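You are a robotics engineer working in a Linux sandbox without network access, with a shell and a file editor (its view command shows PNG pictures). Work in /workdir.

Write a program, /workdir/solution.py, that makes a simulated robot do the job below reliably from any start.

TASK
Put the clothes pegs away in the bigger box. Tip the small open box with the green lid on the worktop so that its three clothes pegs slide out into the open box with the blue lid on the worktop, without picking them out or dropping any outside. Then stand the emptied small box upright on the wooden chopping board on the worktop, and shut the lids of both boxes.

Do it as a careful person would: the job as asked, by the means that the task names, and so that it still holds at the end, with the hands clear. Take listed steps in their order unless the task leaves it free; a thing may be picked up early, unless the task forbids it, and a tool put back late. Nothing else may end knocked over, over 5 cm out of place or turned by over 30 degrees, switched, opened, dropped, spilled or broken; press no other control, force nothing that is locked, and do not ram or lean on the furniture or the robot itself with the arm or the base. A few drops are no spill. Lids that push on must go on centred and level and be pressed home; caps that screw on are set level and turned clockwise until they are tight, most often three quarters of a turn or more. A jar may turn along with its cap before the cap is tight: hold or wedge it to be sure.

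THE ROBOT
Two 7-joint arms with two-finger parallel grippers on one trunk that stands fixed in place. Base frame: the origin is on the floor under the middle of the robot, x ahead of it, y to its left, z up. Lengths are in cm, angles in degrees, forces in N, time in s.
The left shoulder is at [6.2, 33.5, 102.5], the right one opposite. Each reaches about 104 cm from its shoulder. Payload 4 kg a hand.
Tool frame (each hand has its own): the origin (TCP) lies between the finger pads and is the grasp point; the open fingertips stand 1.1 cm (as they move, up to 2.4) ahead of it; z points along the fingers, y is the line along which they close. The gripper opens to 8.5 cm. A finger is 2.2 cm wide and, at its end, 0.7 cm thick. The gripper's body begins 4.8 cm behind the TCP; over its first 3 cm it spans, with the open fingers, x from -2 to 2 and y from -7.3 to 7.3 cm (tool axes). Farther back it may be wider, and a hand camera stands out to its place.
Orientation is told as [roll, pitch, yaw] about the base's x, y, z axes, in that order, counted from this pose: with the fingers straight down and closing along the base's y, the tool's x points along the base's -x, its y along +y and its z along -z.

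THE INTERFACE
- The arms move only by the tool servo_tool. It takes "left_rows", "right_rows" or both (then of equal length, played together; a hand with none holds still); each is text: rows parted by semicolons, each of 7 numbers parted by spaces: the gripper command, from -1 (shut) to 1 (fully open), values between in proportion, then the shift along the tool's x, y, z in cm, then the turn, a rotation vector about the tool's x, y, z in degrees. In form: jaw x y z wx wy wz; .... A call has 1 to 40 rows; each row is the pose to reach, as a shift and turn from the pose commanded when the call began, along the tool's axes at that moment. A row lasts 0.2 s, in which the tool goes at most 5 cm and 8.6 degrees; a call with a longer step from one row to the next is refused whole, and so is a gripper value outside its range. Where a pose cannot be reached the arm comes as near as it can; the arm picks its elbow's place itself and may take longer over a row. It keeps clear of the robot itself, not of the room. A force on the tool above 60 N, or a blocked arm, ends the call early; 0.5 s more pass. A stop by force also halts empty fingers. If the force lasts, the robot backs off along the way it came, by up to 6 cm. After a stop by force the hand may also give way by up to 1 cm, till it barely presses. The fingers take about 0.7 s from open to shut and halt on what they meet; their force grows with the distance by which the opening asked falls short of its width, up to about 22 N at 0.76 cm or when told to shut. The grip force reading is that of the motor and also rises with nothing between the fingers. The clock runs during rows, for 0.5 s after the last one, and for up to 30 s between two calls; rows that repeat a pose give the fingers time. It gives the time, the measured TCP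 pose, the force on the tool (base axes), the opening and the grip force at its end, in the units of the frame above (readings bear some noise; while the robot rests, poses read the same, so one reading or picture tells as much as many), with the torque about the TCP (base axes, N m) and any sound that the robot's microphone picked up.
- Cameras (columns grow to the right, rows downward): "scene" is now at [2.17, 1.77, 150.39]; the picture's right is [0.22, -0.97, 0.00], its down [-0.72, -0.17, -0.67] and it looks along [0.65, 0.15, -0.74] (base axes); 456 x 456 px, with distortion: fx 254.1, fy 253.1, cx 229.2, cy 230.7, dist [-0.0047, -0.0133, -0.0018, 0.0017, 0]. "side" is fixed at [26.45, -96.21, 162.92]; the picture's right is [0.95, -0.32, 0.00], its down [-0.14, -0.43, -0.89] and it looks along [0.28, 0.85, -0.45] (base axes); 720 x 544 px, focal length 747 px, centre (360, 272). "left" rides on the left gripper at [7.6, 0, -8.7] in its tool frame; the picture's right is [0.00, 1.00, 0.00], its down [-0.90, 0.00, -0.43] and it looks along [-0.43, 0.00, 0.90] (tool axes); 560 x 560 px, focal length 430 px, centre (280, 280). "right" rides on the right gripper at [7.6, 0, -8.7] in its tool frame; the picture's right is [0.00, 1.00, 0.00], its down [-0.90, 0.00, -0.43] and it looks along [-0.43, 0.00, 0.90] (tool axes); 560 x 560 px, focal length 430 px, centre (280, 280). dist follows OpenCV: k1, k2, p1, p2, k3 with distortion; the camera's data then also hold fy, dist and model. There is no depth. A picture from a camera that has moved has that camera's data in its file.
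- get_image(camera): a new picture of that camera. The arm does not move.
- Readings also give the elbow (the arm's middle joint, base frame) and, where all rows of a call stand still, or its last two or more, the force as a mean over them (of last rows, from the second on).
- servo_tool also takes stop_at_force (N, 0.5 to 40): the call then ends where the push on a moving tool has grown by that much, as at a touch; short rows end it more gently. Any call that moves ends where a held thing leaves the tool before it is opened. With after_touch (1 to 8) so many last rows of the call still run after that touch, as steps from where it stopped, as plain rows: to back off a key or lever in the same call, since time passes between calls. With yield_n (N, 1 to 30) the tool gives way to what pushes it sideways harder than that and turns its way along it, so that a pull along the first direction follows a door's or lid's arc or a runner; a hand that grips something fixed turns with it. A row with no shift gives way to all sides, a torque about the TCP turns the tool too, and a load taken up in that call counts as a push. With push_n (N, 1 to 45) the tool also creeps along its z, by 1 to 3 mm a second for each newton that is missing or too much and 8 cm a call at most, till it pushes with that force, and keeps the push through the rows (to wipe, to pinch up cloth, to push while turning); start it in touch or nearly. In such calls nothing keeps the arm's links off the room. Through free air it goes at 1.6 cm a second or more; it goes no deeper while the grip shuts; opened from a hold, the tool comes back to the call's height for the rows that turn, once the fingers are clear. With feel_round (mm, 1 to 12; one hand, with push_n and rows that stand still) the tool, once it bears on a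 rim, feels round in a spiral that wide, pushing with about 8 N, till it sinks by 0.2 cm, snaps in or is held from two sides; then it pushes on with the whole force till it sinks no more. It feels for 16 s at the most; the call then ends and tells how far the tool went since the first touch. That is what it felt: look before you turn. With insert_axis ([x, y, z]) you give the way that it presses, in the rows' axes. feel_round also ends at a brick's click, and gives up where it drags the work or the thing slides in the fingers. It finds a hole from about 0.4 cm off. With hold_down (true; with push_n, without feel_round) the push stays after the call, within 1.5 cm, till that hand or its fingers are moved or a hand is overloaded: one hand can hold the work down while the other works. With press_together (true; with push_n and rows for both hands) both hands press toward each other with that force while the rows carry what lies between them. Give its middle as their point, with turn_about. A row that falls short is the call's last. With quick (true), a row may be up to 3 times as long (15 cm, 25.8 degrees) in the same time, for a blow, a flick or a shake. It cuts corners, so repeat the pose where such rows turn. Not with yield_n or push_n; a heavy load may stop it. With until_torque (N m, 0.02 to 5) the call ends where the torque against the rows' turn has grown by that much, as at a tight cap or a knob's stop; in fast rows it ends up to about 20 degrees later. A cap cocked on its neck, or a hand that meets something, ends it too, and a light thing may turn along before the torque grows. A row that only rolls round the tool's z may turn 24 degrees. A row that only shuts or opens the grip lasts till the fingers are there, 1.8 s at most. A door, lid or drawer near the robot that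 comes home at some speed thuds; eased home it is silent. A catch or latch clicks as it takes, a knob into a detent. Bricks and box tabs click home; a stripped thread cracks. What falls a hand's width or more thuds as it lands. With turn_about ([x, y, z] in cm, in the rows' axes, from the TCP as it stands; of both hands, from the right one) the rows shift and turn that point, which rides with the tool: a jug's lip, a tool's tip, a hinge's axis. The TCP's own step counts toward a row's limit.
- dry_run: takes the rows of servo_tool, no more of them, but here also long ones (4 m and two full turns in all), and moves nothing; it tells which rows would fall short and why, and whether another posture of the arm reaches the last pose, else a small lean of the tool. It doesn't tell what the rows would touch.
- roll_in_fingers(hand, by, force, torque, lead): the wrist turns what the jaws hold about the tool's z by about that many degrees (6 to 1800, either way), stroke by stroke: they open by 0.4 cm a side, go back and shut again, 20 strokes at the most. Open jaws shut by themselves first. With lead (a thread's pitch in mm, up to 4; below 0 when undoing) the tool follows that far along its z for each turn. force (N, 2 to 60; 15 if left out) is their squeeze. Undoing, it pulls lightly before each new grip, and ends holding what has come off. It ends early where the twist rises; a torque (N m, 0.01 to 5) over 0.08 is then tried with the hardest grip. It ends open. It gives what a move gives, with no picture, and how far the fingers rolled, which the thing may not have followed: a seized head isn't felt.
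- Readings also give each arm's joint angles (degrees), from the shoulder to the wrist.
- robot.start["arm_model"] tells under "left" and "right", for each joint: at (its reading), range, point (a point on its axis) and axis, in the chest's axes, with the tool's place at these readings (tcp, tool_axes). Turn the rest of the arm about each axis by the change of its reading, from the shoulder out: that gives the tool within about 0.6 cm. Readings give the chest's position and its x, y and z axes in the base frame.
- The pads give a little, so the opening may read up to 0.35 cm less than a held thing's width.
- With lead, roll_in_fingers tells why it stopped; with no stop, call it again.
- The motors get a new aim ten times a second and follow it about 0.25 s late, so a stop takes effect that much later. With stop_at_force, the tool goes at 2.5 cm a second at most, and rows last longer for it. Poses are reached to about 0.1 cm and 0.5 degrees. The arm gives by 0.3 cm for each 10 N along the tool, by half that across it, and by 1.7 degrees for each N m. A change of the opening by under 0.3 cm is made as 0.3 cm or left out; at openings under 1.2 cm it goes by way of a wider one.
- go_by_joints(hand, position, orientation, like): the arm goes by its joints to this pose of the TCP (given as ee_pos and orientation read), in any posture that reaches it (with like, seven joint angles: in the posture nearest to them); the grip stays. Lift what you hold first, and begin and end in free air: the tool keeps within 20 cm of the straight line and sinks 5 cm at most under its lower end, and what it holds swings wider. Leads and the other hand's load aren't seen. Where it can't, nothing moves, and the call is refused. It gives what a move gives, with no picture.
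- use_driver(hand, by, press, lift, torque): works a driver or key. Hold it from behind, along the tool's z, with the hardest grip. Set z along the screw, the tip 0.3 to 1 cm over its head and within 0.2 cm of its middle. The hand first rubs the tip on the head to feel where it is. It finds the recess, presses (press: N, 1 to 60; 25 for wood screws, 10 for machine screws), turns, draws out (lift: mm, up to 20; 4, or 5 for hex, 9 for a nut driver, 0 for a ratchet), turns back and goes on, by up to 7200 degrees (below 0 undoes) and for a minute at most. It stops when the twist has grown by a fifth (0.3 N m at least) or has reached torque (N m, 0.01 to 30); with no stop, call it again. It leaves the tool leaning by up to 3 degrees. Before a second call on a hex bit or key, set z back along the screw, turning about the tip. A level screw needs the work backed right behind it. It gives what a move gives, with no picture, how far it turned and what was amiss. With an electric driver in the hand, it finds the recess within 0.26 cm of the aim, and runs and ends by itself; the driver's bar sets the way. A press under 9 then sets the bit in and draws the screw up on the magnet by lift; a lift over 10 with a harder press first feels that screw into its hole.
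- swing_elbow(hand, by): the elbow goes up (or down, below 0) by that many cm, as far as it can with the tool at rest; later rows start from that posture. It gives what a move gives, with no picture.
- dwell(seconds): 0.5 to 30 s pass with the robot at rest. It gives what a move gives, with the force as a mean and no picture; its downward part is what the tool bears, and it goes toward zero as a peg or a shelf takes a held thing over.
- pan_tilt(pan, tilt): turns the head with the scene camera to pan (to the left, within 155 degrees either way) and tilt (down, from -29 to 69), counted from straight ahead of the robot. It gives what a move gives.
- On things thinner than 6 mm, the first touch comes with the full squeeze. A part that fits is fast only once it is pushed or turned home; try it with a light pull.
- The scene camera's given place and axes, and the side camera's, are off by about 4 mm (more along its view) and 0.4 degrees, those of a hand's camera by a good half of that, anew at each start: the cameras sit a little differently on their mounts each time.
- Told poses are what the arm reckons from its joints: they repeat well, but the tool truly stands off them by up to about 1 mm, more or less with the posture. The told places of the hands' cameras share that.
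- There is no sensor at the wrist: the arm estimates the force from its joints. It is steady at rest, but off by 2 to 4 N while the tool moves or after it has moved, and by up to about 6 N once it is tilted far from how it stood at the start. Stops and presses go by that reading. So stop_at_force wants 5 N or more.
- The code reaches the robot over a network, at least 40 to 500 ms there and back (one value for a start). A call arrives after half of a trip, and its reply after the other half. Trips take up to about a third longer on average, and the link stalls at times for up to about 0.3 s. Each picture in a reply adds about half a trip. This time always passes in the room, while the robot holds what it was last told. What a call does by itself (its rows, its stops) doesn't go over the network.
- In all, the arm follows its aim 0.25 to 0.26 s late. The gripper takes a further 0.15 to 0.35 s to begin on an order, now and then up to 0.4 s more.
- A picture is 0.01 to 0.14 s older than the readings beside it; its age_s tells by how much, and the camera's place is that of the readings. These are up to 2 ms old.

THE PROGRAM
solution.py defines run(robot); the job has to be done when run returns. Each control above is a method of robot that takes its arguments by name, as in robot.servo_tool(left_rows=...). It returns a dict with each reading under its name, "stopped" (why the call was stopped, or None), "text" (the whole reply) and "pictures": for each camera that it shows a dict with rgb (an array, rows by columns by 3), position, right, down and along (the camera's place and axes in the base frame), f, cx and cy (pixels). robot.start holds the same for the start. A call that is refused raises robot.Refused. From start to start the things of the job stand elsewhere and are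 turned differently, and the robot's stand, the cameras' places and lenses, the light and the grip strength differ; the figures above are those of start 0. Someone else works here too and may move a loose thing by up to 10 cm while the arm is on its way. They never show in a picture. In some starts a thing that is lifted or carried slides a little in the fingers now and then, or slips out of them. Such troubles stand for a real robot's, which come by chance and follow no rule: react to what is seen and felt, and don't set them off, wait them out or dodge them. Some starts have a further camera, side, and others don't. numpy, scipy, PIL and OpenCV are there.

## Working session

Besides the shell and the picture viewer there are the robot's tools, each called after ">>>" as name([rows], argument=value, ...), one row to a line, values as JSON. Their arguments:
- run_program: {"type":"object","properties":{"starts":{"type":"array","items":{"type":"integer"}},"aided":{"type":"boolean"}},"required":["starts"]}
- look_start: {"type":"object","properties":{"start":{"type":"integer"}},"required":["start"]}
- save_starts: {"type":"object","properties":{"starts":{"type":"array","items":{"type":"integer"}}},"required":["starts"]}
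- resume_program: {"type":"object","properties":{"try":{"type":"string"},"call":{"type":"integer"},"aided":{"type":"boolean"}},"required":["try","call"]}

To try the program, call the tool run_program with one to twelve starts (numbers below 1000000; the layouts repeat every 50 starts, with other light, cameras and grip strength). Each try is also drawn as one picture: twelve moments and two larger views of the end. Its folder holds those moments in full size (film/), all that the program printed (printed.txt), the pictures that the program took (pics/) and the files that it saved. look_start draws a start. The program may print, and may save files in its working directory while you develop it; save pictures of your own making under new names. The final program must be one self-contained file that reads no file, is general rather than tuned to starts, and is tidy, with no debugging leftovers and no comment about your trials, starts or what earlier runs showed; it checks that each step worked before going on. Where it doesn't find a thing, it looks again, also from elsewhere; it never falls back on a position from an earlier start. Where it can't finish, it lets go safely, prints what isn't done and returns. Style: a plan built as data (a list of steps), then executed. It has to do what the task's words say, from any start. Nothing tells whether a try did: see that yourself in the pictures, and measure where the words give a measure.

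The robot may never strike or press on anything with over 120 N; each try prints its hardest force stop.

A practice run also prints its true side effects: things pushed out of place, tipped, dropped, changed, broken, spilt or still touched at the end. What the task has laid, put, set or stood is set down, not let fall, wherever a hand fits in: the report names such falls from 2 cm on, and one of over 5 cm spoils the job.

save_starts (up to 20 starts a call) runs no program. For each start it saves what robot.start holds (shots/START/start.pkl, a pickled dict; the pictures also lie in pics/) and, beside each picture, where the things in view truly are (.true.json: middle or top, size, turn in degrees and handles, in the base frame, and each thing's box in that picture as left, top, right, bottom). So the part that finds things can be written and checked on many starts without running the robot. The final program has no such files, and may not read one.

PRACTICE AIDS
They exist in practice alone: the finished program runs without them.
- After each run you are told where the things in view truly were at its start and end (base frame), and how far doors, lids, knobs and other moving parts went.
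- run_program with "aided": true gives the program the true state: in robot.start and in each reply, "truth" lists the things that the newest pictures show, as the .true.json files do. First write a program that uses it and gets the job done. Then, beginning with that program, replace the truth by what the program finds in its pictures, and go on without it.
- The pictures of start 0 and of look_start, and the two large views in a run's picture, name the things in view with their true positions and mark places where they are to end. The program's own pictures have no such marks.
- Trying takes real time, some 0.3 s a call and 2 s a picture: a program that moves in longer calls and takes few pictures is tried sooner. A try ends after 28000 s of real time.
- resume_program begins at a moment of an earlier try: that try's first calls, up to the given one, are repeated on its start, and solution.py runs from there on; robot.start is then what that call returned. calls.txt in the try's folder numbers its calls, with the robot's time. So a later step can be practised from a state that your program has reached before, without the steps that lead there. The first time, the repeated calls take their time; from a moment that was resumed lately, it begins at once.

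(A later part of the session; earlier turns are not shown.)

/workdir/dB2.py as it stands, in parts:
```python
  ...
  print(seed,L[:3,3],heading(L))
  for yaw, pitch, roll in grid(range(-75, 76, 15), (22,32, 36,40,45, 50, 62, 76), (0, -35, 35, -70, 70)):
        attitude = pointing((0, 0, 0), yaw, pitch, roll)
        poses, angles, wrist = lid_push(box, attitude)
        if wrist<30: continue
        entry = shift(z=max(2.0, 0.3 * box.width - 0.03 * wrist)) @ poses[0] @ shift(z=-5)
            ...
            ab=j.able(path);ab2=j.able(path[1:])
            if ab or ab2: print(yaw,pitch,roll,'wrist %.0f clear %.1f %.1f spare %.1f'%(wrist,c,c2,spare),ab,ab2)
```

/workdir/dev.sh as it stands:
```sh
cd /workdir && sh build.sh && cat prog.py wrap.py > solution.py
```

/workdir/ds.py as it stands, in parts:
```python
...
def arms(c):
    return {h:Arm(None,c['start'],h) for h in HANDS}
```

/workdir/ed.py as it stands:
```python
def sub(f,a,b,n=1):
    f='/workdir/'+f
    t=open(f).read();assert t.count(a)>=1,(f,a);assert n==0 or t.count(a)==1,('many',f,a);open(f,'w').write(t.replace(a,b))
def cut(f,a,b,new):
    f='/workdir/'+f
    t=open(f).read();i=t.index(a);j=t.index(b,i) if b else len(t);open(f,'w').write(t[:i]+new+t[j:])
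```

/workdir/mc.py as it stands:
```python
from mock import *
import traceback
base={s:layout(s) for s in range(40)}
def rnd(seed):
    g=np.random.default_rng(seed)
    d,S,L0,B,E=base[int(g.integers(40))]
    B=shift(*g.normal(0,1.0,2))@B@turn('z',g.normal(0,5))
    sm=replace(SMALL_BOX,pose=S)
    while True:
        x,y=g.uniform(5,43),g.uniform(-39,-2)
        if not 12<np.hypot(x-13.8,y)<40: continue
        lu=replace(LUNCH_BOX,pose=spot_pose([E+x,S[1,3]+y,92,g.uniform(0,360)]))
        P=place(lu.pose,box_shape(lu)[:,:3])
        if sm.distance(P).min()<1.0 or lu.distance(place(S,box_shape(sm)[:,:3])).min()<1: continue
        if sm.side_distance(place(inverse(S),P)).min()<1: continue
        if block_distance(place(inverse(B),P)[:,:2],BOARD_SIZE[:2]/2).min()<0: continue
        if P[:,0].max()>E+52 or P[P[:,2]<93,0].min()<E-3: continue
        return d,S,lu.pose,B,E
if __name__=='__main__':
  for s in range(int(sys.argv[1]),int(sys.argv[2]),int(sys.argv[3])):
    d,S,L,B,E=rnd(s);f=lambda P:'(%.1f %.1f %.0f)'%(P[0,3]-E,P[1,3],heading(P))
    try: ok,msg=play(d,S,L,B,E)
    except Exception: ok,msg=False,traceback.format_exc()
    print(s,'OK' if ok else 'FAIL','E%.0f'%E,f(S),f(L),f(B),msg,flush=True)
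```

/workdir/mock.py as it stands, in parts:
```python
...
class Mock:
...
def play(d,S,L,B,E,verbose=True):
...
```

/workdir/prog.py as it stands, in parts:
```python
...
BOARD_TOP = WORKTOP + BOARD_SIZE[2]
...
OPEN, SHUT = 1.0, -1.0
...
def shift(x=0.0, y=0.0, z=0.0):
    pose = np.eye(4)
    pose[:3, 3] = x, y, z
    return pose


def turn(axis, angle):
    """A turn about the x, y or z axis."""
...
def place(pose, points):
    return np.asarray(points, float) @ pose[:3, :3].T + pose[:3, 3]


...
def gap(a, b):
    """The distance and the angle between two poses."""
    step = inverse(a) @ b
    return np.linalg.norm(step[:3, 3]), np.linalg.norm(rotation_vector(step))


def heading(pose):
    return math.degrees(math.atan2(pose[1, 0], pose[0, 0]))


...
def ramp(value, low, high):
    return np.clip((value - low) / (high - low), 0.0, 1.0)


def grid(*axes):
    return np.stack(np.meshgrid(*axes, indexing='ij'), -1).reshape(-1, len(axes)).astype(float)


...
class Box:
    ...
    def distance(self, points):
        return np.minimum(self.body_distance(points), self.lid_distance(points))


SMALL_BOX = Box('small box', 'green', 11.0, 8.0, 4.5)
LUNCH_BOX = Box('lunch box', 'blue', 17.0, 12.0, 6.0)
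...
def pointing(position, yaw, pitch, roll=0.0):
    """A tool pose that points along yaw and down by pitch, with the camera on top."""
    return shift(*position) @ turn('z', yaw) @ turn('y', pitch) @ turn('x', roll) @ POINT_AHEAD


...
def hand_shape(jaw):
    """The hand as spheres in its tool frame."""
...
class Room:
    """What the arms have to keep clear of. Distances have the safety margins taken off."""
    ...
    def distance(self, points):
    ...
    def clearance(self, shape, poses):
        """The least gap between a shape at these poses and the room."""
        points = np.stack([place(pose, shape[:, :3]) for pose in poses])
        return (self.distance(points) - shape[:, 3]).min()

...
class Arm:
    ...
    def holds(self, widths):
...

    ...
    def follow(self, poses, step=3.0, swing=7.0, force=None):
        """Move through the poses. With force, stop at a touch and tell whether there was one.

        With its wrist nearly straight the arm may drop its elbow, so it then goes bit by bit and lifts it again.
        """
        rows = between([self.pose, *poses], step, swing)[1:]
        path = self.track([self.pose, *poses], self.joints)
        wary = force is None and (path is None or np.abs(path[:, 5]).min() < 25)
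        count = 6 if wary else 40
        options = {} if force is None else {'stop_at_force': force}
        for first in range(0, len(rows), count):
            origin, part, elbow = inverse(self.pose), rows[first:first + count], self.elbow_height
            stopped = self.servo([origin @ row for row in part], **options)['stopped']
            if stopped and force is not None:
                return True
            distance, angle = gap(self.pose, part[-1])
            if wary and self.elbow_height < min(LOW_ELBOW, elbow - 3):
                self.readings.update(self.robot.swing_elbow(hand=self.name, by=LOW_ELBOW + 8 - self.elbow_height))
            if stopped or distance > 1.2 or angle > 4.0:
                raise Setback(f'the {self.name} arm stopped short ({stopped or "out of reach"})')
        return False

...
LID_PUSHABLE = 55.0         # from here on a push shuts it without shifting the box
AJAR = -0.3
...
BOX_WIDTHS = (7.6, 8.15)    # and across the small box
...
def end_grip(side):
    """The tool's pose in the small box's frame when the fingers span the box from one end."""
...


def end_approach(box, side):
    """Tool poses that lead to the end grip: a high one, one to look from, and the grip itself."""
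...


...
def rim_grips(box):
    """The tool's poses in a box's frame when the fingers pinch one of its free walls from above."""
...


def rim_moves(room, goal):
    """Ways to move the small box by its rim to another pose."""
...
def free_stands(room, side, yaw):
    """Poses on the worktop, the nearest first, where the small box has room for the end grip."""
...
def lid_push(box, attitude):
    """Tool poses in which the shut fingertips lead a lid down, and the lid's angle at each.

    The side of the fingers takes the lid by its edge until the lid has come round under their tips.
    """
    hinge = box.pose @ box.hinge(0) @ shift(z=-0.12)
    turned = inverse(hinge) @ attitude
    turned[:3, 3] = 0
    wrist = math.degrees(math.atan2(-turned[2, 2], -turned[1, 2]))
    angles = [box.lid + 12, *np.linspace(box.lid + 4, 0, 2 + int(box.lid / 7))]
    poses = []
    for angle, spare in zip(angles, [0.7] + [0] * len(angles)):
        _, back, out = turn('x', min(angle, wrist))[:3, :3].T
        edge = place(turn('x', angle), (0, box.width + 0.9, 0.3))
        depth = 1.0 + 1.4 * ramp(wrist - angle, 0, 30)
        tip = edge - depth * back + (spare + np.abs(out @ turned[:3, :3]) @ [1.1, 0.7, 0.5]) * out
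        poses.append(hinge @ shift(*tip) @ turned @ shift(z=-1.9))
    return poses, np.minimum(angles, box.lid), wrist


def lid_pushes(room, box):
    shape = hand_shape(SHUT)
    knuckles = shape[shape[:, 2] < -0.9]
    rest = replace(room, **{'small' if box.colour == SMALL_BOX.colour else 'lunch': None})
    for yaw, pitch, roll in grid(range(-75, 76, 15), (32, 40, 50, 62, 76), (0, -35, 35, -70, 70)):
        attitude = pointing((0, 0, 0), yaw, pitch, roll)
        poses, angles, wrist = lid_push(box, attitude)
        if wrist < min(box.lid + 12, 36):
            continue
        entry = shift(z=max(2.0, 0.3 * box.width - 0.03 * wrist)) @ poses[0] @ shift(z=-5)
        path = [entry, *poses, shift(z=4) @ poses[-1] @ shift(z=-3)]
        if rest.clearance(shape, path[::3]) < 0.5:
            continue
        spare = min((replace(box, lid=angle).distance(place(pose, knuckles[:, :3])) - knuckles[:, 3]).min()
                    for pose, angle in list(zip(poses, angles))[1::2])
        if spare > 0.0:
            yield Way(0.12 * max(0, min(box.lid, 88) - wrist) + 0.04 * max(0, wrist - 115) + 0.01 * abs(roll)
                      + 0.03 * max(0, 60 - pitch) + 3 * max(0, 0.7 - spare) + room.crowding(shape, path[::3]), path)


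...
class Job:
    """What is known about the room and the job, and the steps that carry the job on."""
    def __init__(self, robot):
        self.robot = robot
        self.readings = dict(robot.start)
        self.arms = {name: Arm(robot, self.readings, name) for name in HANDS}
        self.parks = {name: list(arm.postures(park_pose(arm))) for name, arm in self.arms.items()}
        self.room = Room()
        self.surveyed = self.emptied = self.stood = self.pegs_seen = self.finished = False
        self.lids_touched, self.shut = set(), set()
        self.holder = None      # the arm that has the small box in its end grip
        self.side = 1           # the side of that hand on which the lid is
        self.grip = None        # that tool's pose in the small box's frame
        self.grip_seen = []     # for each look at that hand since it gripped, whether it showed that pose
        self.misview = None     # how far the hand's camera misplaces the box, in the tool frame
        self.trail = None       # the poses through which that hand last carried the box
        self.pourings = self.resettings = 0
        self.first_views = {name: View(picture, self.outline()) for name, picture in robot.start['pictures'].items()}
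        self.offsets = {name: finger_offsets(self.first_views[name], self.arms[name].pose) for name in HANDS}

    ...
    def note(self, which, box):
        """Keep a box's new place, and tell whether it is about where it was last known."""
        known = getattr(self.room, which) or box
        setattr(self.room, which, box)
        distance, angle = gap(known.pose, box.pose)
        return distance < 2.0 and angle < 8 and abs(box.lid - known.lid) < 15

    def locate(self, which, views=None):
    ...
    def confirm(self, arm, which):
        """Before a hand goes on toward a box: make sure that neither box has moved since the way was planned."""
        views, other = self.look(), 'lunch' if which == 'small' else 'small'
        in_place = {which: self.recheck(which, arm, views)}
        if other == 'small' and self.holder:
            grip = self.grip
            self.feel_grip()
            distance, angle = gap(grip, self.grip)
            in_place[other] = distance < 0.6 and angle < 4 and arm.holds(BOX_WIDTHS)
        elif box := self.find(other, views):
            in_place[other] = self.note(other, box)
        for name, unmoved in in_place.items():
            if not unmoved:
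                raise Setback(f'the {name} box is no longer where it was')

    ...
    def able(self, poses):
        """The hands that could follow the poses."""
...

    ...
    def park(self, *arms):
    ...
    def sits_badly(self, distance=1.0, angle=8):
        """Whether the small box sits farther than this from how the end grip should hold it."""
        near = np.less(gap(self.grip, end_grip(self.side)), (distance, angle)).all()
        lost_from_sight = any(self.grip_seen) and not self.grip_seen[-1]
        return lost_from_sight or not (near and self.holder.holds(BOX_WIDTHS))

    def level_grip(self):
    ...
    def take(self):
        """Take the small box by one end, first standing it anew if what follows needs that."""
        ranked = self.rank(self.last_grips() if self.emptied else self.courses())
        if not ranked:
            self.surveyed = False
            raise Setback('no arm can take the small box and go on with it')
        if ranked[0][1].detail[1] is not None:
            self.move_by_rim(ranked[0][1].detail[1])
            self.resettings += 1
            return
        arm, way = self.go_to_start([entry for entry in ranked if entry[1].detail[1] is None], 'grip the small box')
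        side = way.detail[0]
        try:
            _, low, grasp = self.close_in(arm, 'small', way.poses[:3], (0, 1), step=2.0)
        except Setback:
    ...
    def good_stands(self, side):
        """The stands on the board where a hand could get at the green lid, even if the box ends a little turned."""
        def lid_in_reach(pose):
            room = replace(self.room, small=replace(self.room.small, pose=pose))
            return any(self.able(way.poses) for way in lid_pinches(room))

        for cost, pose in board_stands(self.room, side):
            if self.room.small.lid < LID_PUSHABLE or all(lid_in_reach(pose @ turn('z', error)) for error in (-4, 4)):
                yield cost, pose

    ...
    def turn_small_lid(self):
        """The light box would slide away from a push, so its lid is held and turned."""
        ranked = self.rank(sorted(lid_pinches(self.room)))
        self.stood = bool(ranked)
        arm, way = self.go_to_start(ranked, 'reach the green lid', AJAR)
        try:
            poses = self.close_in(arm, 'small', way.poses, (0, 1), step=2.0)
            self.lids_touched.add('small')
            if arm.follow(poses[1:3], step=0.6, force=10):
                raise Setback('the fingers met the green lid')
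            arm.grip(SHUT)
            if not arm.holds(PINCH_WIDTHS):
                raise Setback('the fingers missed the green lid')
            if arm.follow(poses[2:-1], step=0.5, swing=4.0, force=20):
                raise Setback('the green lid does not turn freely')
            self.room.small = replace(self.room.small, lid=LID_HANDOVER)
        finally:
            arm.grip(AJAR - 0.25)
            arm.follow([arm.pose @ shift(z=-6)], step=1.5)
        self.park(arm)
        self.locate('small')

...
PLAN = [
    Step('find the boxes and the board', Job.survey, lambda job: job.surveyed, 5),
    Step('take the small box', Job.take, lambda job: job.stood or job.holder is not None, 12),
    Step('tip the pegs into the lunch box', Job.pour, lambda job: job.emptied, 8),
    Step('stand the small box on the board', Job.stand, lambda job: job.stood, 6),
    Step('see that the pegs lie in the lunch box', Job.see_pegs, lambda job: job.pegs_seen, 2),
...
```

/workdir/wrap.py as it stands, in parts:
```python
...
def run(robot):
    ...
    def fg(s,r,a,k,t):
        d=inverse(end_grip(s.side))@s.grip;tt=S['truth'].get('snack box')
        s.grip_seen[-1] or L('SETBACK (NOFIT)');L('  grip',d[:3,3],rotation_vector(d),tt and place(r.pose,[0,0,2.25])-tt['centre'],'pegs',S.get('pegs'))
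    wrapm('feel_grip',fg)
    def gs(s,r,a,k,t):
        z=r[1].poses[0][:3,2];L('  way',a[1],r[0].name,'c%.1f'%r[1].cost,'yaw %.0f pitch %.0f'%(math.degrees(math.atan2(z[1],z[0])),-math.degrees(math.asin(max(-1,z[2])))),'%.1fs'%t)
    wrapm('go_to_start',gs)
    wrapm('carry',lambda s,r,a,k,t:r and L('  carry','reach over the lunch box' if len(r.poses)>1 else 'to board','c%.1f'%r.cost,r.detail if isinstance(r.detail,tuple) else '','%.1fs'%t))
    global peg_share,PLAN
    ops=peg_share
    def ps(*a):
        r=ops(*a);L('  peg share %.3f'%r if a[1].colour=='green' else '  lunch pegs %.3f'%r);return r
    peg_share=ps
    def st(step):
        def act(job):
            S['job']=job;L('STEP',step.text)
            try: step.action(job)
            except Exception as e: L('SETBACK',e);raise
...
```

```bash
cd /workdir; grep -a "way reach the blue" runs/0[23]*/log.txt | grep -aE "c(5\.8|7\.0|8\.3|4\.9) "; cat > dC.py <<'EOF'
from mc import *
for seed in map(int,sys.argv[1:]):
  d,S,L,B,E=rnd(seed)
  r=Mock(d);j=Job(r);r.job=j;j.room=room=Room(E,B,replace(SMALL_BOX,pose=S),replace(LUNCH_BOX,pose=L))
  j.park(*j.arms.values());rest=replace(room,small=None)
  print(seed,L[:3,3],heading(L),'direct',[round(rest.clearance(hand_shape(OPEN),end_approach(room.small,s)),1) for s in (1,-1)])
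  print(' rim',[round(rest.clearance(hand_shape(AJAR),[shift(z=z)@S@g for z in (6,3,0)]),1) for g in rim_grips(room.small)])
  for side in (1,-1):
    for yaw in (0,-30,30,-60,60):
        o=[]
        for st in itertools.islice(free_stands(room,side,yaw),12):
            h=j.able(end_approach(replace(room.small,pose=st),side));ms=list(rim_moves(room,st))
            o.append('(%.0f %.0f %s m%d a%d)'%(st[0,3]-E,st[1,3],''.join(x[0] for x in h),len(ms),sum(bool(j.able(m.poses)) for m in ms)))
        print(side,yaw,*o)
EOF
OMP_NUM_THREADS=1 python3 dC.py 128;  cat /tmp/mc0.txt /tmp/mc1.txt | grep -c OK;  cat /tmp/mc0.txt /tmp/mc1.txt | grep -B1 '^     ' | grep -v "Not done" | cut -c1-110
```

```text
runs/025_start113/log.txt:[101  195.1]   way reach the blue lid right c8.3 yaw 0 pitch 32 0.1s
runs/029_start115/log.txt:[139  258.2]   way reach the blue lid left c4.9 yaw -45 pitch 32 0.1s
runs/029_start121/log.txt:[140  206.4]   way reach the blue lid right c7.0 yaw 0 pitch 40 0.1s
runs/030_start125/log.txt:[132  245.5]   way reach the blue lid right c4.9 yaw -45 pitch 50 0.1s
runs/032_start3/log.txt:[289  377.8]   way reach the blue lid right c5.8 yaw 15 pitch 32 0.1s
128 [ 46.2 -17.3  92. ] -28.590363581436797 direct [np.float64(-0.3), np.float64(0.6)]
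 rim [np.float64(-1.8), np.float64(-2.2), np.float64(-2.5), np.float64(-1.0)]
1 0 (14 3 rl m0 a0) (11 3 rl m0 a0) (14 6 rl m0 a0) (11 6 rl m0 a0) (17 6 rl m0 a0) (20 6 rl m0 a0) (17 9 rl m0 a0) (20 9 rl m0 a0) (23 6 rl m0 a0) (23 9 rl m0 a0) (26 6 rl m0 a0) (26 9 rl m0 a0)
1 -30 (14 0 r m0 a0) (11 0 r m0 a0) (14 3 r m0 a0) (17 0 r m0 a0) (11 3 r m0 a0) (17 3 r m0 a0) (14 6 r m0 a0) (20 0 r m0 a0) (11 6  m0 a0) (20 3 r m0 a0) (23 0 rl m0 a0) (23 -3 rl m0 a0)
1 30
1 -60 (14 0 l m0 a0) (11 0  m0 a0) (14 -3 rl m0 a0) (17 0 l m0 a0) (17 -3 rl m0 a0) (20 0 l m0 a0) (20 -3 rl m0 a0) (20 -6 rl m0 a0) (23 0 l m0 a0) (23 -3 l m0 a0) (23 -6 rl m0 a0) (26 0 l m0 a0)
1 60 (29 -18 r m0 a0) (29 -21 r m0 a0) (26 -24 r m0 a0) (29 -24 r m0 a0)
-1 0 (14 6 rl m0 a0) (17 6 rl m0 a0) (20 6 rl m0 a0) (17 9 rl m0 a0) (20 9 rl m0 a0) (23 6 rl m0 a0) (23 9 rl m0 a0) (26 6 rl m0 a0) (26 9 rl m0 a0) (29 6 rl m0 a0) (26 12 rl m0 a0) (29 9 rl m0 a0)
-1 -30 (14 3 r m0 a0) (17 3 r m0 a0) (14 6 r m0 a0) (20 0 r m0 a0) (11 6  m0 a0) (20 3 r m0 a0) (23 0 rl m0 a0) (23 3 rl m0 a0) (26 0 rl m0 a0) (26 3 rl m0 a0) (26 -3 rl m0 a0) (26 6 rl m0 a0)
-1 30
-1 -60 (23 0 l m0 a0) (26 0 l m0 a0) (26 3 l m0 a0) (26 -3 l m0 a0) (29 0 l m0 a0) (29 -3 l m0 a0) (29 3 l m0 a0) (29 -6 l m0 a0)
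-1 60 (29 -18 r m0 a0) (29 -21 r m0 a0) (26 -24 r m0 a0) (29 -24 r m0 a0)
190
112 FAIL E38 (13.8 -5.0 0) (7.9 -25.6 -62) (22.1 41.9 -6) 116s n135 grip:l c4.4 y0 p23 h7 | POUR c4.4 z10.1 s4
     shut the small box: no arm can reach the green lid
--
122 FAIL E43 (13.8 0.0 0) (36.3 -20.3 -82) (24.4 31.2 93) 12s n65 grip:r c5.8 y0 p23 h5 | POUR c5.8 z7.3 s12 |
     shut the lunch box: no arm can reach the blue lid
--
128 FAIL E38 (13.8 0.0 0) (8.0 -17.3 -29) (15.9 39.0 -74) 15s n6 
     take the small box: no arm can take the small box and go on with it
--
35 FAIL E38 (13.8 0.0 0) (8.7 -39.0 163) (17.8 44.7 -23) 86s n121 grip:l c6.9 y0 p23 h7 | POUR c7.5 z7.3 s12 |
     shut the small box: no arm can reach the green lid
--
79 FAIL E38 (13.8 0.0 0) (8.3 -34.3 172) (16.3 43.9 -30) 100s n119 grip:l c7.2 y0 p23 h7 | POUR c7.2 z7.3 s12 
     shut the small box: no arm can reach the green lid
--
97 FAIL E38 (13.8 -5.0 0) (19.3 -41.4 -164) (20.2 25.3 1) 16s n76 grip:l c6.3 y0 p23 h7 | POUR c6.2 z7.3 s12 |
     shut the lunch box: no arm can reach the blue lid
--
177 FAIL E33 (13.8 0.0 0) (36.2 -32.8 -76) (15.5 37.8 -86) 37s n55 grip:r c5.6 y0 p23 h5 | POUR c6.3 z7.3 s12 
     shut the lunch box: no arm can reach the blue lid
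--
181 FAIL E33 (13.8 0.0 0) (38.6 -18.9 -84) (15.5 37.7 -95) 27s n55 grip:r c5.4 y0 p23 h5 | POUR c6.7 z7.4 s12 
     shut the lunch box: no arm can reach the blue lid
--
191 FAIL E38 (13.8 0.0 0) (27.5 -13.6 105) (16.5 44.6 -30) 95s n123 grip:l c9.8 y0 p23 h6 | POUR c9.8 z15.6 s4
     shut the small box: no arm can reach the green lid
```

```bash
cd /workdir; pkill -f mc.py; cp /tmp/mc0.txt mine/mc0_a.txt; cp /tmp/mc1.txt mine/mc1_a.txt; grep -a -A28 "way reach the blue" runs/025_start113/log.txt | grep -av "pic " | sed -E 's/ +/ /g' | cut -c1-210; sed -i 's/if ab or ab2: print/if ab and c>0: print/; s/(22,32, 36,40,45, 50, 62, 76)/(22,27,32, 36,40,45, 50, 62, 76)/; s/wrist<30/wrist<26/' dB2.py; OMP_NUM_THREADS=1 python3 dB2.py 177 181
```

```text
[101 195.1] way reach the blue lid right c8.3 yaw 0 pitch 32 0.1s
[104 195.1] locate True lunch [ 75.5 -16.7 92. ] -120.4 lid 115.2 ERR [-0.2 0.1] 0.6 lid 0.2 tilt 0 0.3s
[105 199.7] servo r 5 j-1.0 [ 87.7 -24.7 110.3] err [0. 0. 0.] F [-1.6 -0.7 -0.6] w 0.0 [ 19.5 38.7 22. 69. -20.2 17. 6.8] dq 1 
[106 208.4] servo r 40 j-1.0 [ 74.5 -16.9 110.5] err [ 0. 0. -0.1] F [ 0.2 -0.9 -1.9] w 0.0 [ 50.2 27.9 44.1 93.9 -13.7 8.6 -7.5] dq 1 {'stop_at_force': 14} 
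[107 214.0] servo r 24 j-1.0 [ 70.2 -14.5 102. ] err [-0. 0. -0.] F [-0.6 0.8 0.3] w 0.0 [ 56.7 32.4 45. 107. -15.5 -5.8 -11.9] dq 1 {'stop_at_force': 14} 
[108 217.0] servo r 18 j-1.0 [ 70.1 -14.4 100.9] err [ 0.1 -0. 2.4] F [0.9 0. 2.1] w 0.0 [ 55.9 33.3 43.5 108.1 -15.7 -8.3 -12.4] dq 3 {'stop_at_force': 9} stopped in row 11 (right hand): the force on the tool 
[109 218.4] servo r 3 j-1.0 [ 67.6 -14.5 106.4] err [ 0. -0.1 -0. ] F [ 1.4 0.5 -0.9] w 0.0 [ 65.8 27.2 54.4 107.7 -15.8 0.7 -10.5] dq 1 
[110 221.8] joints r [ 61.4 -25.2 115.2] [ 34.9 4. 35.8 102.5 -29.8 30.6 37. ] dq 4 
[111 225.1] joints r [ 45.1 -24.6 133.6] [ -1.4 -19.6 10.5 97.5 -41.6 59. 83. ] dq 2 
[112 227.7] joints r [ 42. -38. 133.1] [-24.2 -8.7 26.4 91.6 -58.2 91.8 83.9] dq 2 
[115 227.7] locate True lunch [ 74.9 -16.5 92. ] -121.1 lid 0.7 ERR [ 0.2 -0.2] -0.1 lid 0.7 tilt 0 1.0s
[115 227.7] STEP take the hands away and check
[118 227.7] board [57.4 41.8] -12 ([57.5, 42.3], -13.0) edge 38.25
[118 227.7] locate True lunch [ 74.8 -16.4 92. ] -121.0 lid 0.7 ERR [ 0.1 -0.1] -0.0 lid 0.7 tilt 0 0.9s
[118 227.7] locate True small [57.4 41.9 93.3] 15.3 lid 1.1 ERR [0.1 0.1] 0.3 lid 1.1 tilt 0 1.3s
[118 227.7] END
177 [ 69.4 -32.8  92. ] -76.07849260025276
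-45.0 22.0 0.0 wrist 38 clear 6.5 6.6 spare -0.2 ['right', 'left'] ['right', 'left']
-45.0 27.0 0.0 wrist 45 clear 3.9 6.5 spare -0.1 ['right'] ['right']
-45.0 27.0 -35.0 wrist 45 clear 4.0 6.7 spare -0.1 ['right'] ['right']
-30.0 22.0 0.0 wrist 29 clear 6.5 6.6 spare -0.1 ['right', 'left'] ['right', 'left']
-30.0 27.0 0.0 wrist 35 clear 3.6 6.6 spare 0.0 ['right'] ['right']
-30.0 27.0 -35.0 wrist 35 clear 3.6 6.7 spare -0.3 ['right'] ['right']
-15.0 27.0 0.0 wrist 30 clear 4.8 6.6 spare 0.1 ['right'] ['right']
-15.0 27.0 -35.0 wrist 30 clear 4.8 6.7 spare -0.2 ['right'] ['right']
-15.0 27.0 35.0 wrist 30 clear 4.8 6.7 spare -0.0 ['right'] ['right']
-15.0 27.0 -70.0 wrist 30 clear 4.9 5.5 spare -0.2 ['right'] ['right']
-15.0 32.0 0.0 wrist 36 clear 1.9 5.1 spare 0.3 ['right'] ['right']
-15.0 32.0 -35.0 wrist 36 clear 1.9 5.1 spare -0.1 ['right'] ['right']
-15.0 32.0 35.0 wrist 36 clear 1.9 5.1 spare 0.1 ['right'] ['right']
-15.0 32.0 -70.0 wrist 36 clear 1.9 5.1 spare -0.1 ['right'] ['right']
-15.0 32.0 70.0 wrist 36 clear 2.4 5.6 spare -0.2 ['right'] ['right']
0.0 27.0 0.0 wrist 28 clear 5.2 6.6 spare 0.2 ['right'] ['right']
0.0 27.0 -35.0 wrist 28 clear 5.1 6.7 spare 0.2 ['right'] ['right']
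0.0 27.0 35.0 wrist 28 clear 5.1 6.7 spare 0.2 ['right'] ['right']
0.0 27.0 -70.0 wrist 28 clear 5.3 5.5 spare 0.2 ['right'] ['right']
0.0 27.0 70.0 wrist 28 clear 5.5 5.5 spare 0.1 ['right'] ['right']
0.0 32.0 0.0 wrist 33 clear 2.4 5.6 spare 0.3 ['right'] ['right']
0.0 32.0 -35.0 wrist 33 clear 2.3 5.5 spare 0.2 ['right'] ['right']
0.0 32.0 35.0 wrist 33 clear 2.3 5.5 spare 0.3 ['right'] ['right']
0.0 32.0 -70.0 wrist 33 clear 2.4 5.6 spare 0.3 ['right'] ['right']
0.0 32.0 70.0 wrist 33 clear 2.6 5.8 spare 0.1 ['right'] ['right']
15.0 27.0 0.0 wrist 27 clear 4.8 6.6 spare 0.3 ['right'] ['right']
15.0 27.0 -35.0 wrist 27 clear 4.6 6.7 spare 0.3 ['right'] ['right']
15.0 27.0 35.0 wrist 27 clear 4.6 5.1 spare 0.3 ['right'] ['right']
15.0 27.0 -70.0 wrist 27 clear 4.9 5.5 spare 0.2 ['right'] ['right']
15.0 27.0 70.0 wrist 27 clear 4.3 4.3 spare 0.3 ['right'] ['right']
15.0 32.0 0.0 wrist 32 clear 1.9 5.2 spare 0.4 ['right'] ['right']
15.0 32.0 -70.0 wrist 32 clear 2.0 5.2 spare 0.3 ['right'] ['right']
15.0 32.0 70.0 wrist 32 clear 2.0 4.2 spare 0.3 ['right'] ['right']
181 [ 71.8 -18.9  92. ] -84.04950083073527
-60.0 22.0 -35.0 wrist 45 clear 7.0 6.6 spare -0.2 ['left'] ['left']
-45.0 22.0 0.0 wrist 33 clear 6.1 6.6 spare -0.2 ['left'] ['right', 'left']
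-45.0 22.0 -35.0 wrist 33 clear 6.2 6.6 spare -0.3 ['left'] ['right', 'left']
-45.0 27.0 0.0 wrist 39 clear 3.5 6.0 spare -0.1 ['left'] ['left']
-45.0 27.0 -35.0 wrist 39 clear 3.6 6.1 spare -0.2 ['left'] ['left']
-30.0 22.0 0.0 wrist 27 clear 5.8 6.6 spare -0.0 ['right', 'left'] ['right', 'left']
-30.0 22.0 35.0 wrist 27 clear 5.8 6.6 spare -0.2 ['right', 'left'] ['right', 'left']
-30.0 27.0 0.0 wrist 32 clear 3.1 6.3 spare 0.2 ['right', 'left'] ['right', 'left']
-30.0 27.0 35.0 wrist 32 clear 3.1 6.4 spare -0.2 ['right', 'left'] ['right', 'left']
-30.0 27.0 -70.0 wrist 32 clear 3.1 5.5 spare -0.2 ['right', 'left'] ['right', 'left']
-15.0 27.0 0.0 wrist 29 clear 3.5 6.6 spare 0.1 ['right', 'left'] ['right', 'left']
-15.0 27.0 -35.0 wrist 29 clear 3.4 6.7 spare 0.1 ['right', 'left'] ['right', 'left']
-15.0 27.0 35.0 wrist 29 clear 3.4 6.7 spare 0.1 ['right', 'left'] ['right', 'left']
-15.0 27.0 -70.0 wrist 29 clear 3.5 5.5 spare 0.1 ['right', 'left'] ['right', 'left']
-15.0 27.0 70.0 wrist 29 clear 3.8 5.5 spare -0.1 ['right', 'left'] ['right', 'left']
0.0 27.0 0.0 wrist 27 clear 4.0 6.6 spare 0.3 ['right'] ['right']
0.0 27.0 -35.0 wrist 27 clear 3.8 6.7 spare 0.3 ['right'] ['right']
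0.0 27.0 35.0 wrist 27 clear 3.8 6.7 spare 0.3 ['right'] ['right']
0.0 27.0 -70.0 wrist 27 clear 4.0 5.5 spare 0.3 ['right'] ['right']
0.0 27.0 70.0 wrist 27 clear 4.1 5.5 spare 0.2 ['right'] ['right']
15.0 27.0 0.0 wrist 27 clear 3.5 6.6 spare 0.3 ['right'] ['right']
15.0 27.0 -35.0 wrist 27 clear 3.3 6.7 spare 0.3 ['right'] ['right']
15.0 27.0 35.0 wrist 27 clear 3.3 6.6 spare 0.2 ['right'] ['right']
15.0 27.0 -70.0 wrist 27 clear 3.6 5.5 spare 0.2 ['right'] ['right']
15.0 27.0 70.0 wrist 27 clear 3.5 5.5 spare 0.3 ['right'] ['right']
30.0 27.0 0.0 wrist 29 clear 3.0 6.3 spare 0.1 ['right'] ['right']
30.0 27.0 -35.0 wrist 29 clear 2.9 6.3 spare 0.1 ['right'] ['right']
30.0 27.0 35.0 wrist 29 clear 2.9 6.2 spare -0.0 ['right'] ['right']
30.0 27.0 -70.0 wrist 29 clear 3.3 5.5 spare -0.2 ['right'] ['right']
30.0 27.0 70.0 wrist 29 clear 3.0 5.5 spare -0.0 ['right'] ['right']
45.0 22.0 0.0 wrist 27 clear 4.0 5.4 spare 0.0 ['right'] ['right']
45.0 27.0 0.0 wrist 33 clear 3.2 5.9 spare 0.1 ['right'] ['right']
45.0 27.0 -35.0 wrist 33 clear 3.2 5.9 spare -0.2 ['right'] ['right']
45.0 27.0 70.0 wrist 33 clear 3.2 5.5 spare -0.2 ['right'] ['right']
```

```bash
cd /workdir; cat > /tmp/e3.py <<'EOF'
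from ed import *
D,E='src/d_plan.py','src/e_job.py'
sub(D,"""    The side of the fingers takes the lid by its edge until the lid has come round under their tips.
""","""    The side of the fingers takes the lid by its edge until the lid has come round under their tips.
    The flatter they lie on a lid that leans away, the farther they reach over it.
""")
sub(D,"depth = 1.0 + 1.4 * ramp(wrist - angle, 0, 30)","depth = 1.0 + 1.4 * ramp(wrist - angle, 0, 30) + 1.2 * ramp(angle - wrist, 55, 75)")
sub(D,"(32, 40, 50, 62, 76), (0, -35, 35, -70, 70)):","(22, 27, 32, 40, 50, 62, 76), (0, -35, 35, -70, 70)):")
sub(D,"if wrist < min(box.lid + 12, 36):","if wrist < min(box.lid + 12, 30):")
sub(E,"""        self.pourings = self.resettings = 0
""","""        self.bad_stands = []    # the small box's poses on the board at which no hand could get at its lid
        self.pourings = self.resettings = 0
""")
sub(E,"""            if self.room.small.lid < LID_PUSHABLE or all(lid_in_reach(pose @ turn('z', error)) for error in (-4, 4)):
""","""            if any(near(pose, stand, 3.5, 10) for stand in self.bad_stands):
                continue
            if self.room.small.lid < LID_PUSHABLE or all(lid_in_reach(pose @ turn('z', error)) for error in (0, -4, 4)):
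""")
sub(E,"""        self.stood = bool(ranked)
""","""        if not ranked:
            self.stood = False
            self.bad_stands.append(self.room.small.pose)
""")
sub('src/a_base.py',"""def heading(pose):""","""def near(a, b, distance, angle):
    return bool(np.less(gap(a, b), (distance, angle)).all())


def heading(pose):""")
sub(E,"""        distance, angle = gap(known.pose, box.pose)
        return distance < 2.0 and angle < 8 and abs(box.lid - known.lid) < 15
""","""        return near(known.pose, box.pose, 2.0, 8) and abs(box.lid - known.lid) < 15
""")
sub(E,"""            distance, angle = gap(grip, self.grip)
            in_place[other] = distance < 0.6 and angle < 4 and arm.holds(BOX_WIDTHS)
""","""            in_place[other] = near(grip, self.grip, 0.6, 4) and arm.holds(BOX_WIDTHS)
""")
sub(E,"""        near = np.less(gap(self.grip, end_grip(self.side)), (distance, angle)).all()
        lost_from_sight = any(self.grip_seen) and not self.grip_seen[-1]
        return lost_from_sight or not (near and self.holder.holds(BOX_WIDTHS))
""","""        if any(self.grip_seen) and not self.grip_seen[-1]:
            return True
        return not (near(self.grip, end_grip(self.side), distance, angle) and self.holder.holds(BOX_WIDTHS))
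""")
sub(E,"""        \"\"\"Whether the small box sits farther than this from how the end grip should hold it.\"\"\"
""","""        \"\"\"Whether the small box sits farther than this from the end grip, or no longer shows how it sits.\"\"\"
""")
sub('src/c_robot.py',"""            distance, angle = gap(self.pose, part[-1])
""","""            arrived = near(self.pose, part[-1], 1.2, 4.0)
""")
sub('src/c_robot.py',"if stopped or distance > 1.2 or angle > 4.0:","if stopped or not arrived:")
sub('wrap.py',"SLIP=[]\n","SLIP=[]\nLOWPUSH=True\n")
sub('wrap.py',"""    global peg_share,PLAN
""","""    global peg_share,PLAN,lid_pushes
    olp=lid_pushes
    def lp(room,box):
        ws=list(olp(room,box))
        if LOWPUSH and box.colour=='blue' and box.lid>100:
            wr=lambda w:lid_push(box,shift(*-w.poses[0][:3,3])@w.poses[0])[2]
            low=[w for w in ws if S['job'].able(w.poses)] if ws else []
            if low:
                m=min(map(wr,low));ws=[w for w in low if wr(w)<m+2];L('SETBACK (low push) %.0f'%m)
        return ws
    lid_pushes=lp
""")
EOF
python3 /tmp/e3.py; sh dev.sh; grep -n "near\b" prog.py | head -30; OMP_NUM_THREADS=1 python3 - <<'EOF' &
from mc import *
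for s in (35,112,122,177,181):
    print(s,*play(*rnd(s)),flush=True)
EOF
OMP_NUM_THREADS=1 python3 - <<'EOF'
from mc import *
for s in (79,97,191):
    print(s,*play(*rnd(s)),flush=True)
EOF
wait
```

```text
79:def near(a, b, distance, angle):
683:        """Joint angles near the given ones that put the tool at the pose, limits aside; or None."""
741:            arrived = near(self.pose, part[-1], 1.2, 4.0)
822:    gaps(postures) tells the room to spare in several respects. Each may be under 3 cm only near an end where it is so.
1127:        return near(known.pose, box.pose, 2.0, 8) and abs(box.lid - known.lid) < 15
1168:            in_place[other] = near(grip, self.grip, 0.6, 4) and arm.holds(BOX_WIDTHS)
1331:        return not (near(self.grip, end_grip(self.side), distance, angle) and self.holder.holds(BOX_WIDTHS))
1560:            if any(near(pose, stand, 3.5, 10) for stand in self.bad_stands):
35 True 14s n89 grip:l c6.9 y0 p23 h7 | POUR c7.5 z7.3 s12 | put 0.9 | green:r c0.4 y51 p18 h11 | green:l c0.0 y-60 p62 h1 | blue:r c0.0 y30 p62 h1
112 True 13s n82 grip:l c4.4 y0 p23 h7 | POUR c4.4 z10.1 s4 | put 0.9 | green:l c0.4 y51 p18 h1 | green:l c0.1 y-45 p62 h1 | blue:l c0.8 y-45 p62 h4
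79 True 30s n87 grip:l c7.2 y0 p23 h7 | POUR c7.2 z7.3 s12 | put 0.9 | green:r c0.4 y51 p18 h10 | green:l c0.0 y-60 p62 h1 | blue:r c0.0 y45 p62 h1
122 False 12s n65 grip:r c5.8 y0 p23 h5 | POUR c5.8 z7.3 s12 | put 0.0 | green:l c1.2 y-21 p52 h6 | green:l c0.0 y-30 p62 h1
     shut the lunch box: no arm can reach the blue lid
     Not done: shut the lunch box; take the hands away and check.
97 False 16s n76 grip:l c6.3 y0 p23 h7 | POUR c6.2 z7.3 s12 | put 0.3 | green:r c0.4 y21 p18 h11 | green:l c0.0 y-30 p62 h2
     shut the lunch box: no arm can reach the blue lid
     Not done: shut the lunch box; take the hands away and check.
191 True 27s n90 grip:l c9.8 y0 p23 h6 | POUR c9.8 z15.6 s4 | put 0.9 | green:r c0.9 y37 p40 h10 | green:l c0.0 y-60 p62 h1 | blue:r c0.1 y0 p62 h2
177 False 41s n55 grip:r c5.6 y0 p23 h5 | POUR c6.3 z7.3 s12 | put 0.3 | green:l c1.5 y-28 p61 h6 | green:l c0.0 y-30 p62 h2
     shut the lunch box: no arm can reach the blue lid
     Not done: shut the lunch box; take the hands away and check.
181 False 28s n55 grip:r c5.4 y0 p23 h5 | POUR c6.7 z7.4 s12 | put 0.3 | green:l c1.5 y-28 p61 h6 | green:l c0.0 y-30 p62 h2
     shut the lunch box: no arm can reach the blue lid
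     Not done: shut the lunch box; take the hands away and check.
```

```bash
cd /workdir; cat > dB3.py <<'EOF'
from mc import *
for seed in map(int,sys.argv[1:]):
  d,S,L,B,E=rnd(seed)
  r=Mock(d);j=Job(r);r.job=j;j.room=room=Room(E,B,replace(SMALL_BOX,pose=shift(*B[:2,3],BOARD_TOP),lid=0),replace(LUNCH_BOX,pose=L))
  j.park(*j.arms.values());box=room.lunch
  shape = hand_shape(SHUT);knuckles = shape[shape[:, 2] < -0.9];rest=replace(room,lunch=None)
  print(seed,L[:3,3],heading(L))
  for yaw, pitch, roll in grid(range(-45, 46, 15), (27,32), (0,)):
        attitude = pointing((0, 0, 0), yaw, pitch, roll)
        poses, angles, wrist = lid_push(box, attitude)
        if wrist<30: continue
        entry = shift(z=max(2.0, 0.3 * box.width - 0.03 * wrist)) @ poses[0] @ shift(z=-5)
        path = [entry, *poses, shift(z=4) @ poses[-1] @ shift(z=-3)]
        c=rest.clearance(shape, path[::3])
        spare = np.array([(replace(box, lid=angle).distance(place(pose, knuckles[:, :3])) - knuckles[:, 3]).min()
                    for pose, angle in list(zip(poses, angles))[1::2]])
        print(yaw,pitch,roll,'wrist %.0f clear %.1f'%(wrist,c),spare,j.able(path),j.able(path[1:]),j.able(path[2:]))
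EOF
OMP_NUM_THREADS=1 python3 dB3.py 122 177 181
```

```text
122 [ 79.5 -20.3  92. ] -81.89425622282715
-45.0 27.0 0.0 wrist 40 clear 4.4 [-0.6  0.   0.5  0.5  0.5  0.5  0.6  0.7  1.1] [] [] []
-45.0 32.0 0.0 wrist 46 clear 2.0 [-0.5  0.4  0.6  0.6  0.6  0.6  0.7  0.9  1.4] [] [] []
-30.0 27.0 0.0 wrist 33 clear 3.8 [-0.4  0.   0.5  0.7  0.8  0.8  0.8  0.8  1.1] [] [] ['right']
-30.0 32.0 0.0 wrist 38 clear 1.4 [-0.3  0.3  0.8  0.8  0.8  0.8  0.8  1.   1.4] [] [] []
-15.0 32.0 0.0 wrist 34 clear 1.7 [-0.2  0.2  0.9  1.1  1.2  1.2  1.2  1.1  1.4] [] ['right'] ['right']
0.0 32.0 0.0 wrist 32 clear 2.2 [-0.3  0.2  1.   1.3  1.4  1.5  1.5  1.3  1.5] ['right'] ['right'] ['right']
15.0 32.0 0.0 wrist 32 clear 1.6 [-0.3  0.2  1.   1.3  1.4  1.5  1.5  1.3  1.5] [] ['right'] ['right']
30.0 32.0 0.0 wrist 34 clear 1.0 [-0.2  0.2  0.9  1.1  1.2  1.2  1.2  1.1  1.4] [] ['right'] ['right']
45.0 27.0 0.0 wrist 33 clear 3.8 [-0.4  0.   0.5  0.8  0.8  0.8  0.8  0.8  1.1] ['right'] ['right'] ['right']
45.0 32.0 0.0 wrist 38 clear 1.3 [-0.3  0.3  0.8  0.9  0.9  0.9  0.9  1.   1.4] [] [] ['right']
177 [ 69.4 -32.8  92. ] -76.07849260025276
-45.0 27.0 0.0 wrist 45 clear 4.7 [-0.7  0.   0.4  0.5  0.5  0.5  0.4  0.6  1.1] ['right'] ['right'] ['right']
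-45.0 32.0 0.0 wrist 50 clear 2.3 [-0.5  0.4  0.5  0.5  0.6  0.6  0.5  0.9  1.4] ['right'] ['right'] ['right']
-30.0 27.0 0.0 wrist 35 clear 4.1 [-0.5  0.   0.6  0.6  0.6  0.6  0.6  0.8  1.1] ['right'] ['right'] ['right']
-30.0 32.0 0.0 wrist 41 clear 1.6 [-0.4  0.3  0.7  0.7  0.7  0.7  0.8  1.   1.4] [] ['right'] ['right']
-15.0 27.0 0.0 wrist 30 clear 4.9 [-0.3  0.1  0.5  0.9  1.   1.   1.   0.9  1.1] ['right'] ['right'] ['right']
-15.0 32.0 0.0 wrist 36 clear 1.9 [-0.2  0.3  0.9  1.   1.1  1.1  1.   1.   1.4] ['right'] ['right'] ['right']
0.0 32.0 0.0 wrist 33 clear 2.4 [-0.3  0.2  1.   1.2  1.3  1.4  1.4  1.3  1.4] ['right'] ['right'] ['right']
15.0 32.0 0.0 wrist 32 clear 1.8 [-0.3  0.2  1.1  1.4  1.4  1.5  1.5  1.4  1.5] [] ['right'] ['right']
30.0 32.0 0.0 wrist 33 clear 0.3 [-0.3  0.2  1.   1.2  1.3  1.3  1.3  1.2  1.4] [] [] []
45.0 27.0 0.0 wrist 31 clear -5.8 [-0.3  0.   0.5  0.9  0.9  0.9  0.9  0.9  1.1] [] [] []
45.0 32.0 0.0 wrist 36 clear -5.8 [-0.2  0.3  0.9  1.   1.   1.   1.   1.   1.4] [] [] []
181 [ 71.8 -18.9  92. ] -84.04950083073527
-45.0 27.0 0.0 wrist 39 clear 4.3 [-0.6  0.   0.5  0.5  0.5  0.5  0.5  0.8  1.1] ['left'] ['left'] ['right', 'left']
-45.0 32.0 0.0 wrist 45 clear 1.9 [-0.5  0.4  0.6  0.6  0.6  0.6  0.8  0.9  1.4] [] [] ['left']
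-30.0 27.0 0.0 wrist 32 clear 3.7 [-0.4  0.   0.5  0.8  0.8  0.8  0.8  0.8  1.1] ['right', 'left'] ['right', 'left'] ['right', 'left']
-30.0 32.0 0.0 wrist 38 clear 1.3 [-0.3  0.3  0.8  0.9  0.9  0.9  0.9  1.   1.4] [] ['right', 'left'] ['right', 'left']
-15.0 32.0 0.0 wrist 34 clear 1.0 [-0.2  0.2  0.9  1.1  1.2  1.2  1.2  1.1  1.4] [] ['right'] ['right', 'left']
0.0 32.0 0.0 wrist 32 clear 1.1 [-0.3  0.2  1.   1.3  1.4  1.5  1.5  1.3  1.5] [] ['right'] ['right']
15.0 32.0 0.0 wrist 32 clear 1.0 [-0.3  0.2  1.   1.3  1.4  1.4  1.4  1.3  1.4] [] ['right'] ['right']
30.0 32.0 0.0 wrist 34 clear 1.1 [-0.2  0.2  0.9  1.1  1.2  1.2  1.2  1.1  1.4] [] ['right'] ['right']
45.0 27.0 0.0 wrist 33 clear 3.8 [-0.4  0.   0.5  0.7  0.7  0.7  0.7  0.8  1.1] ['right'] ['right'] ['right']
45.0 32.0 0.0 wrist 39 clear 1.4 [-0.3  0.3  0.8  0.8  0.8  0.8  0.8  1.   1.4] [] ['right'] ['right']
```

```bash
cd /workdir; python3 - <<'EOF'
from ed import *
D='src/d_plan.py'
sub(D,"""    The flatter they lie on a lid that leans away, the farther they reach over it.
""","")
sub(D," + 1.2 * ramp(angle - wrist, 55, 75)","")
EOF
sh dev.sh
```

```text
(no output)
```

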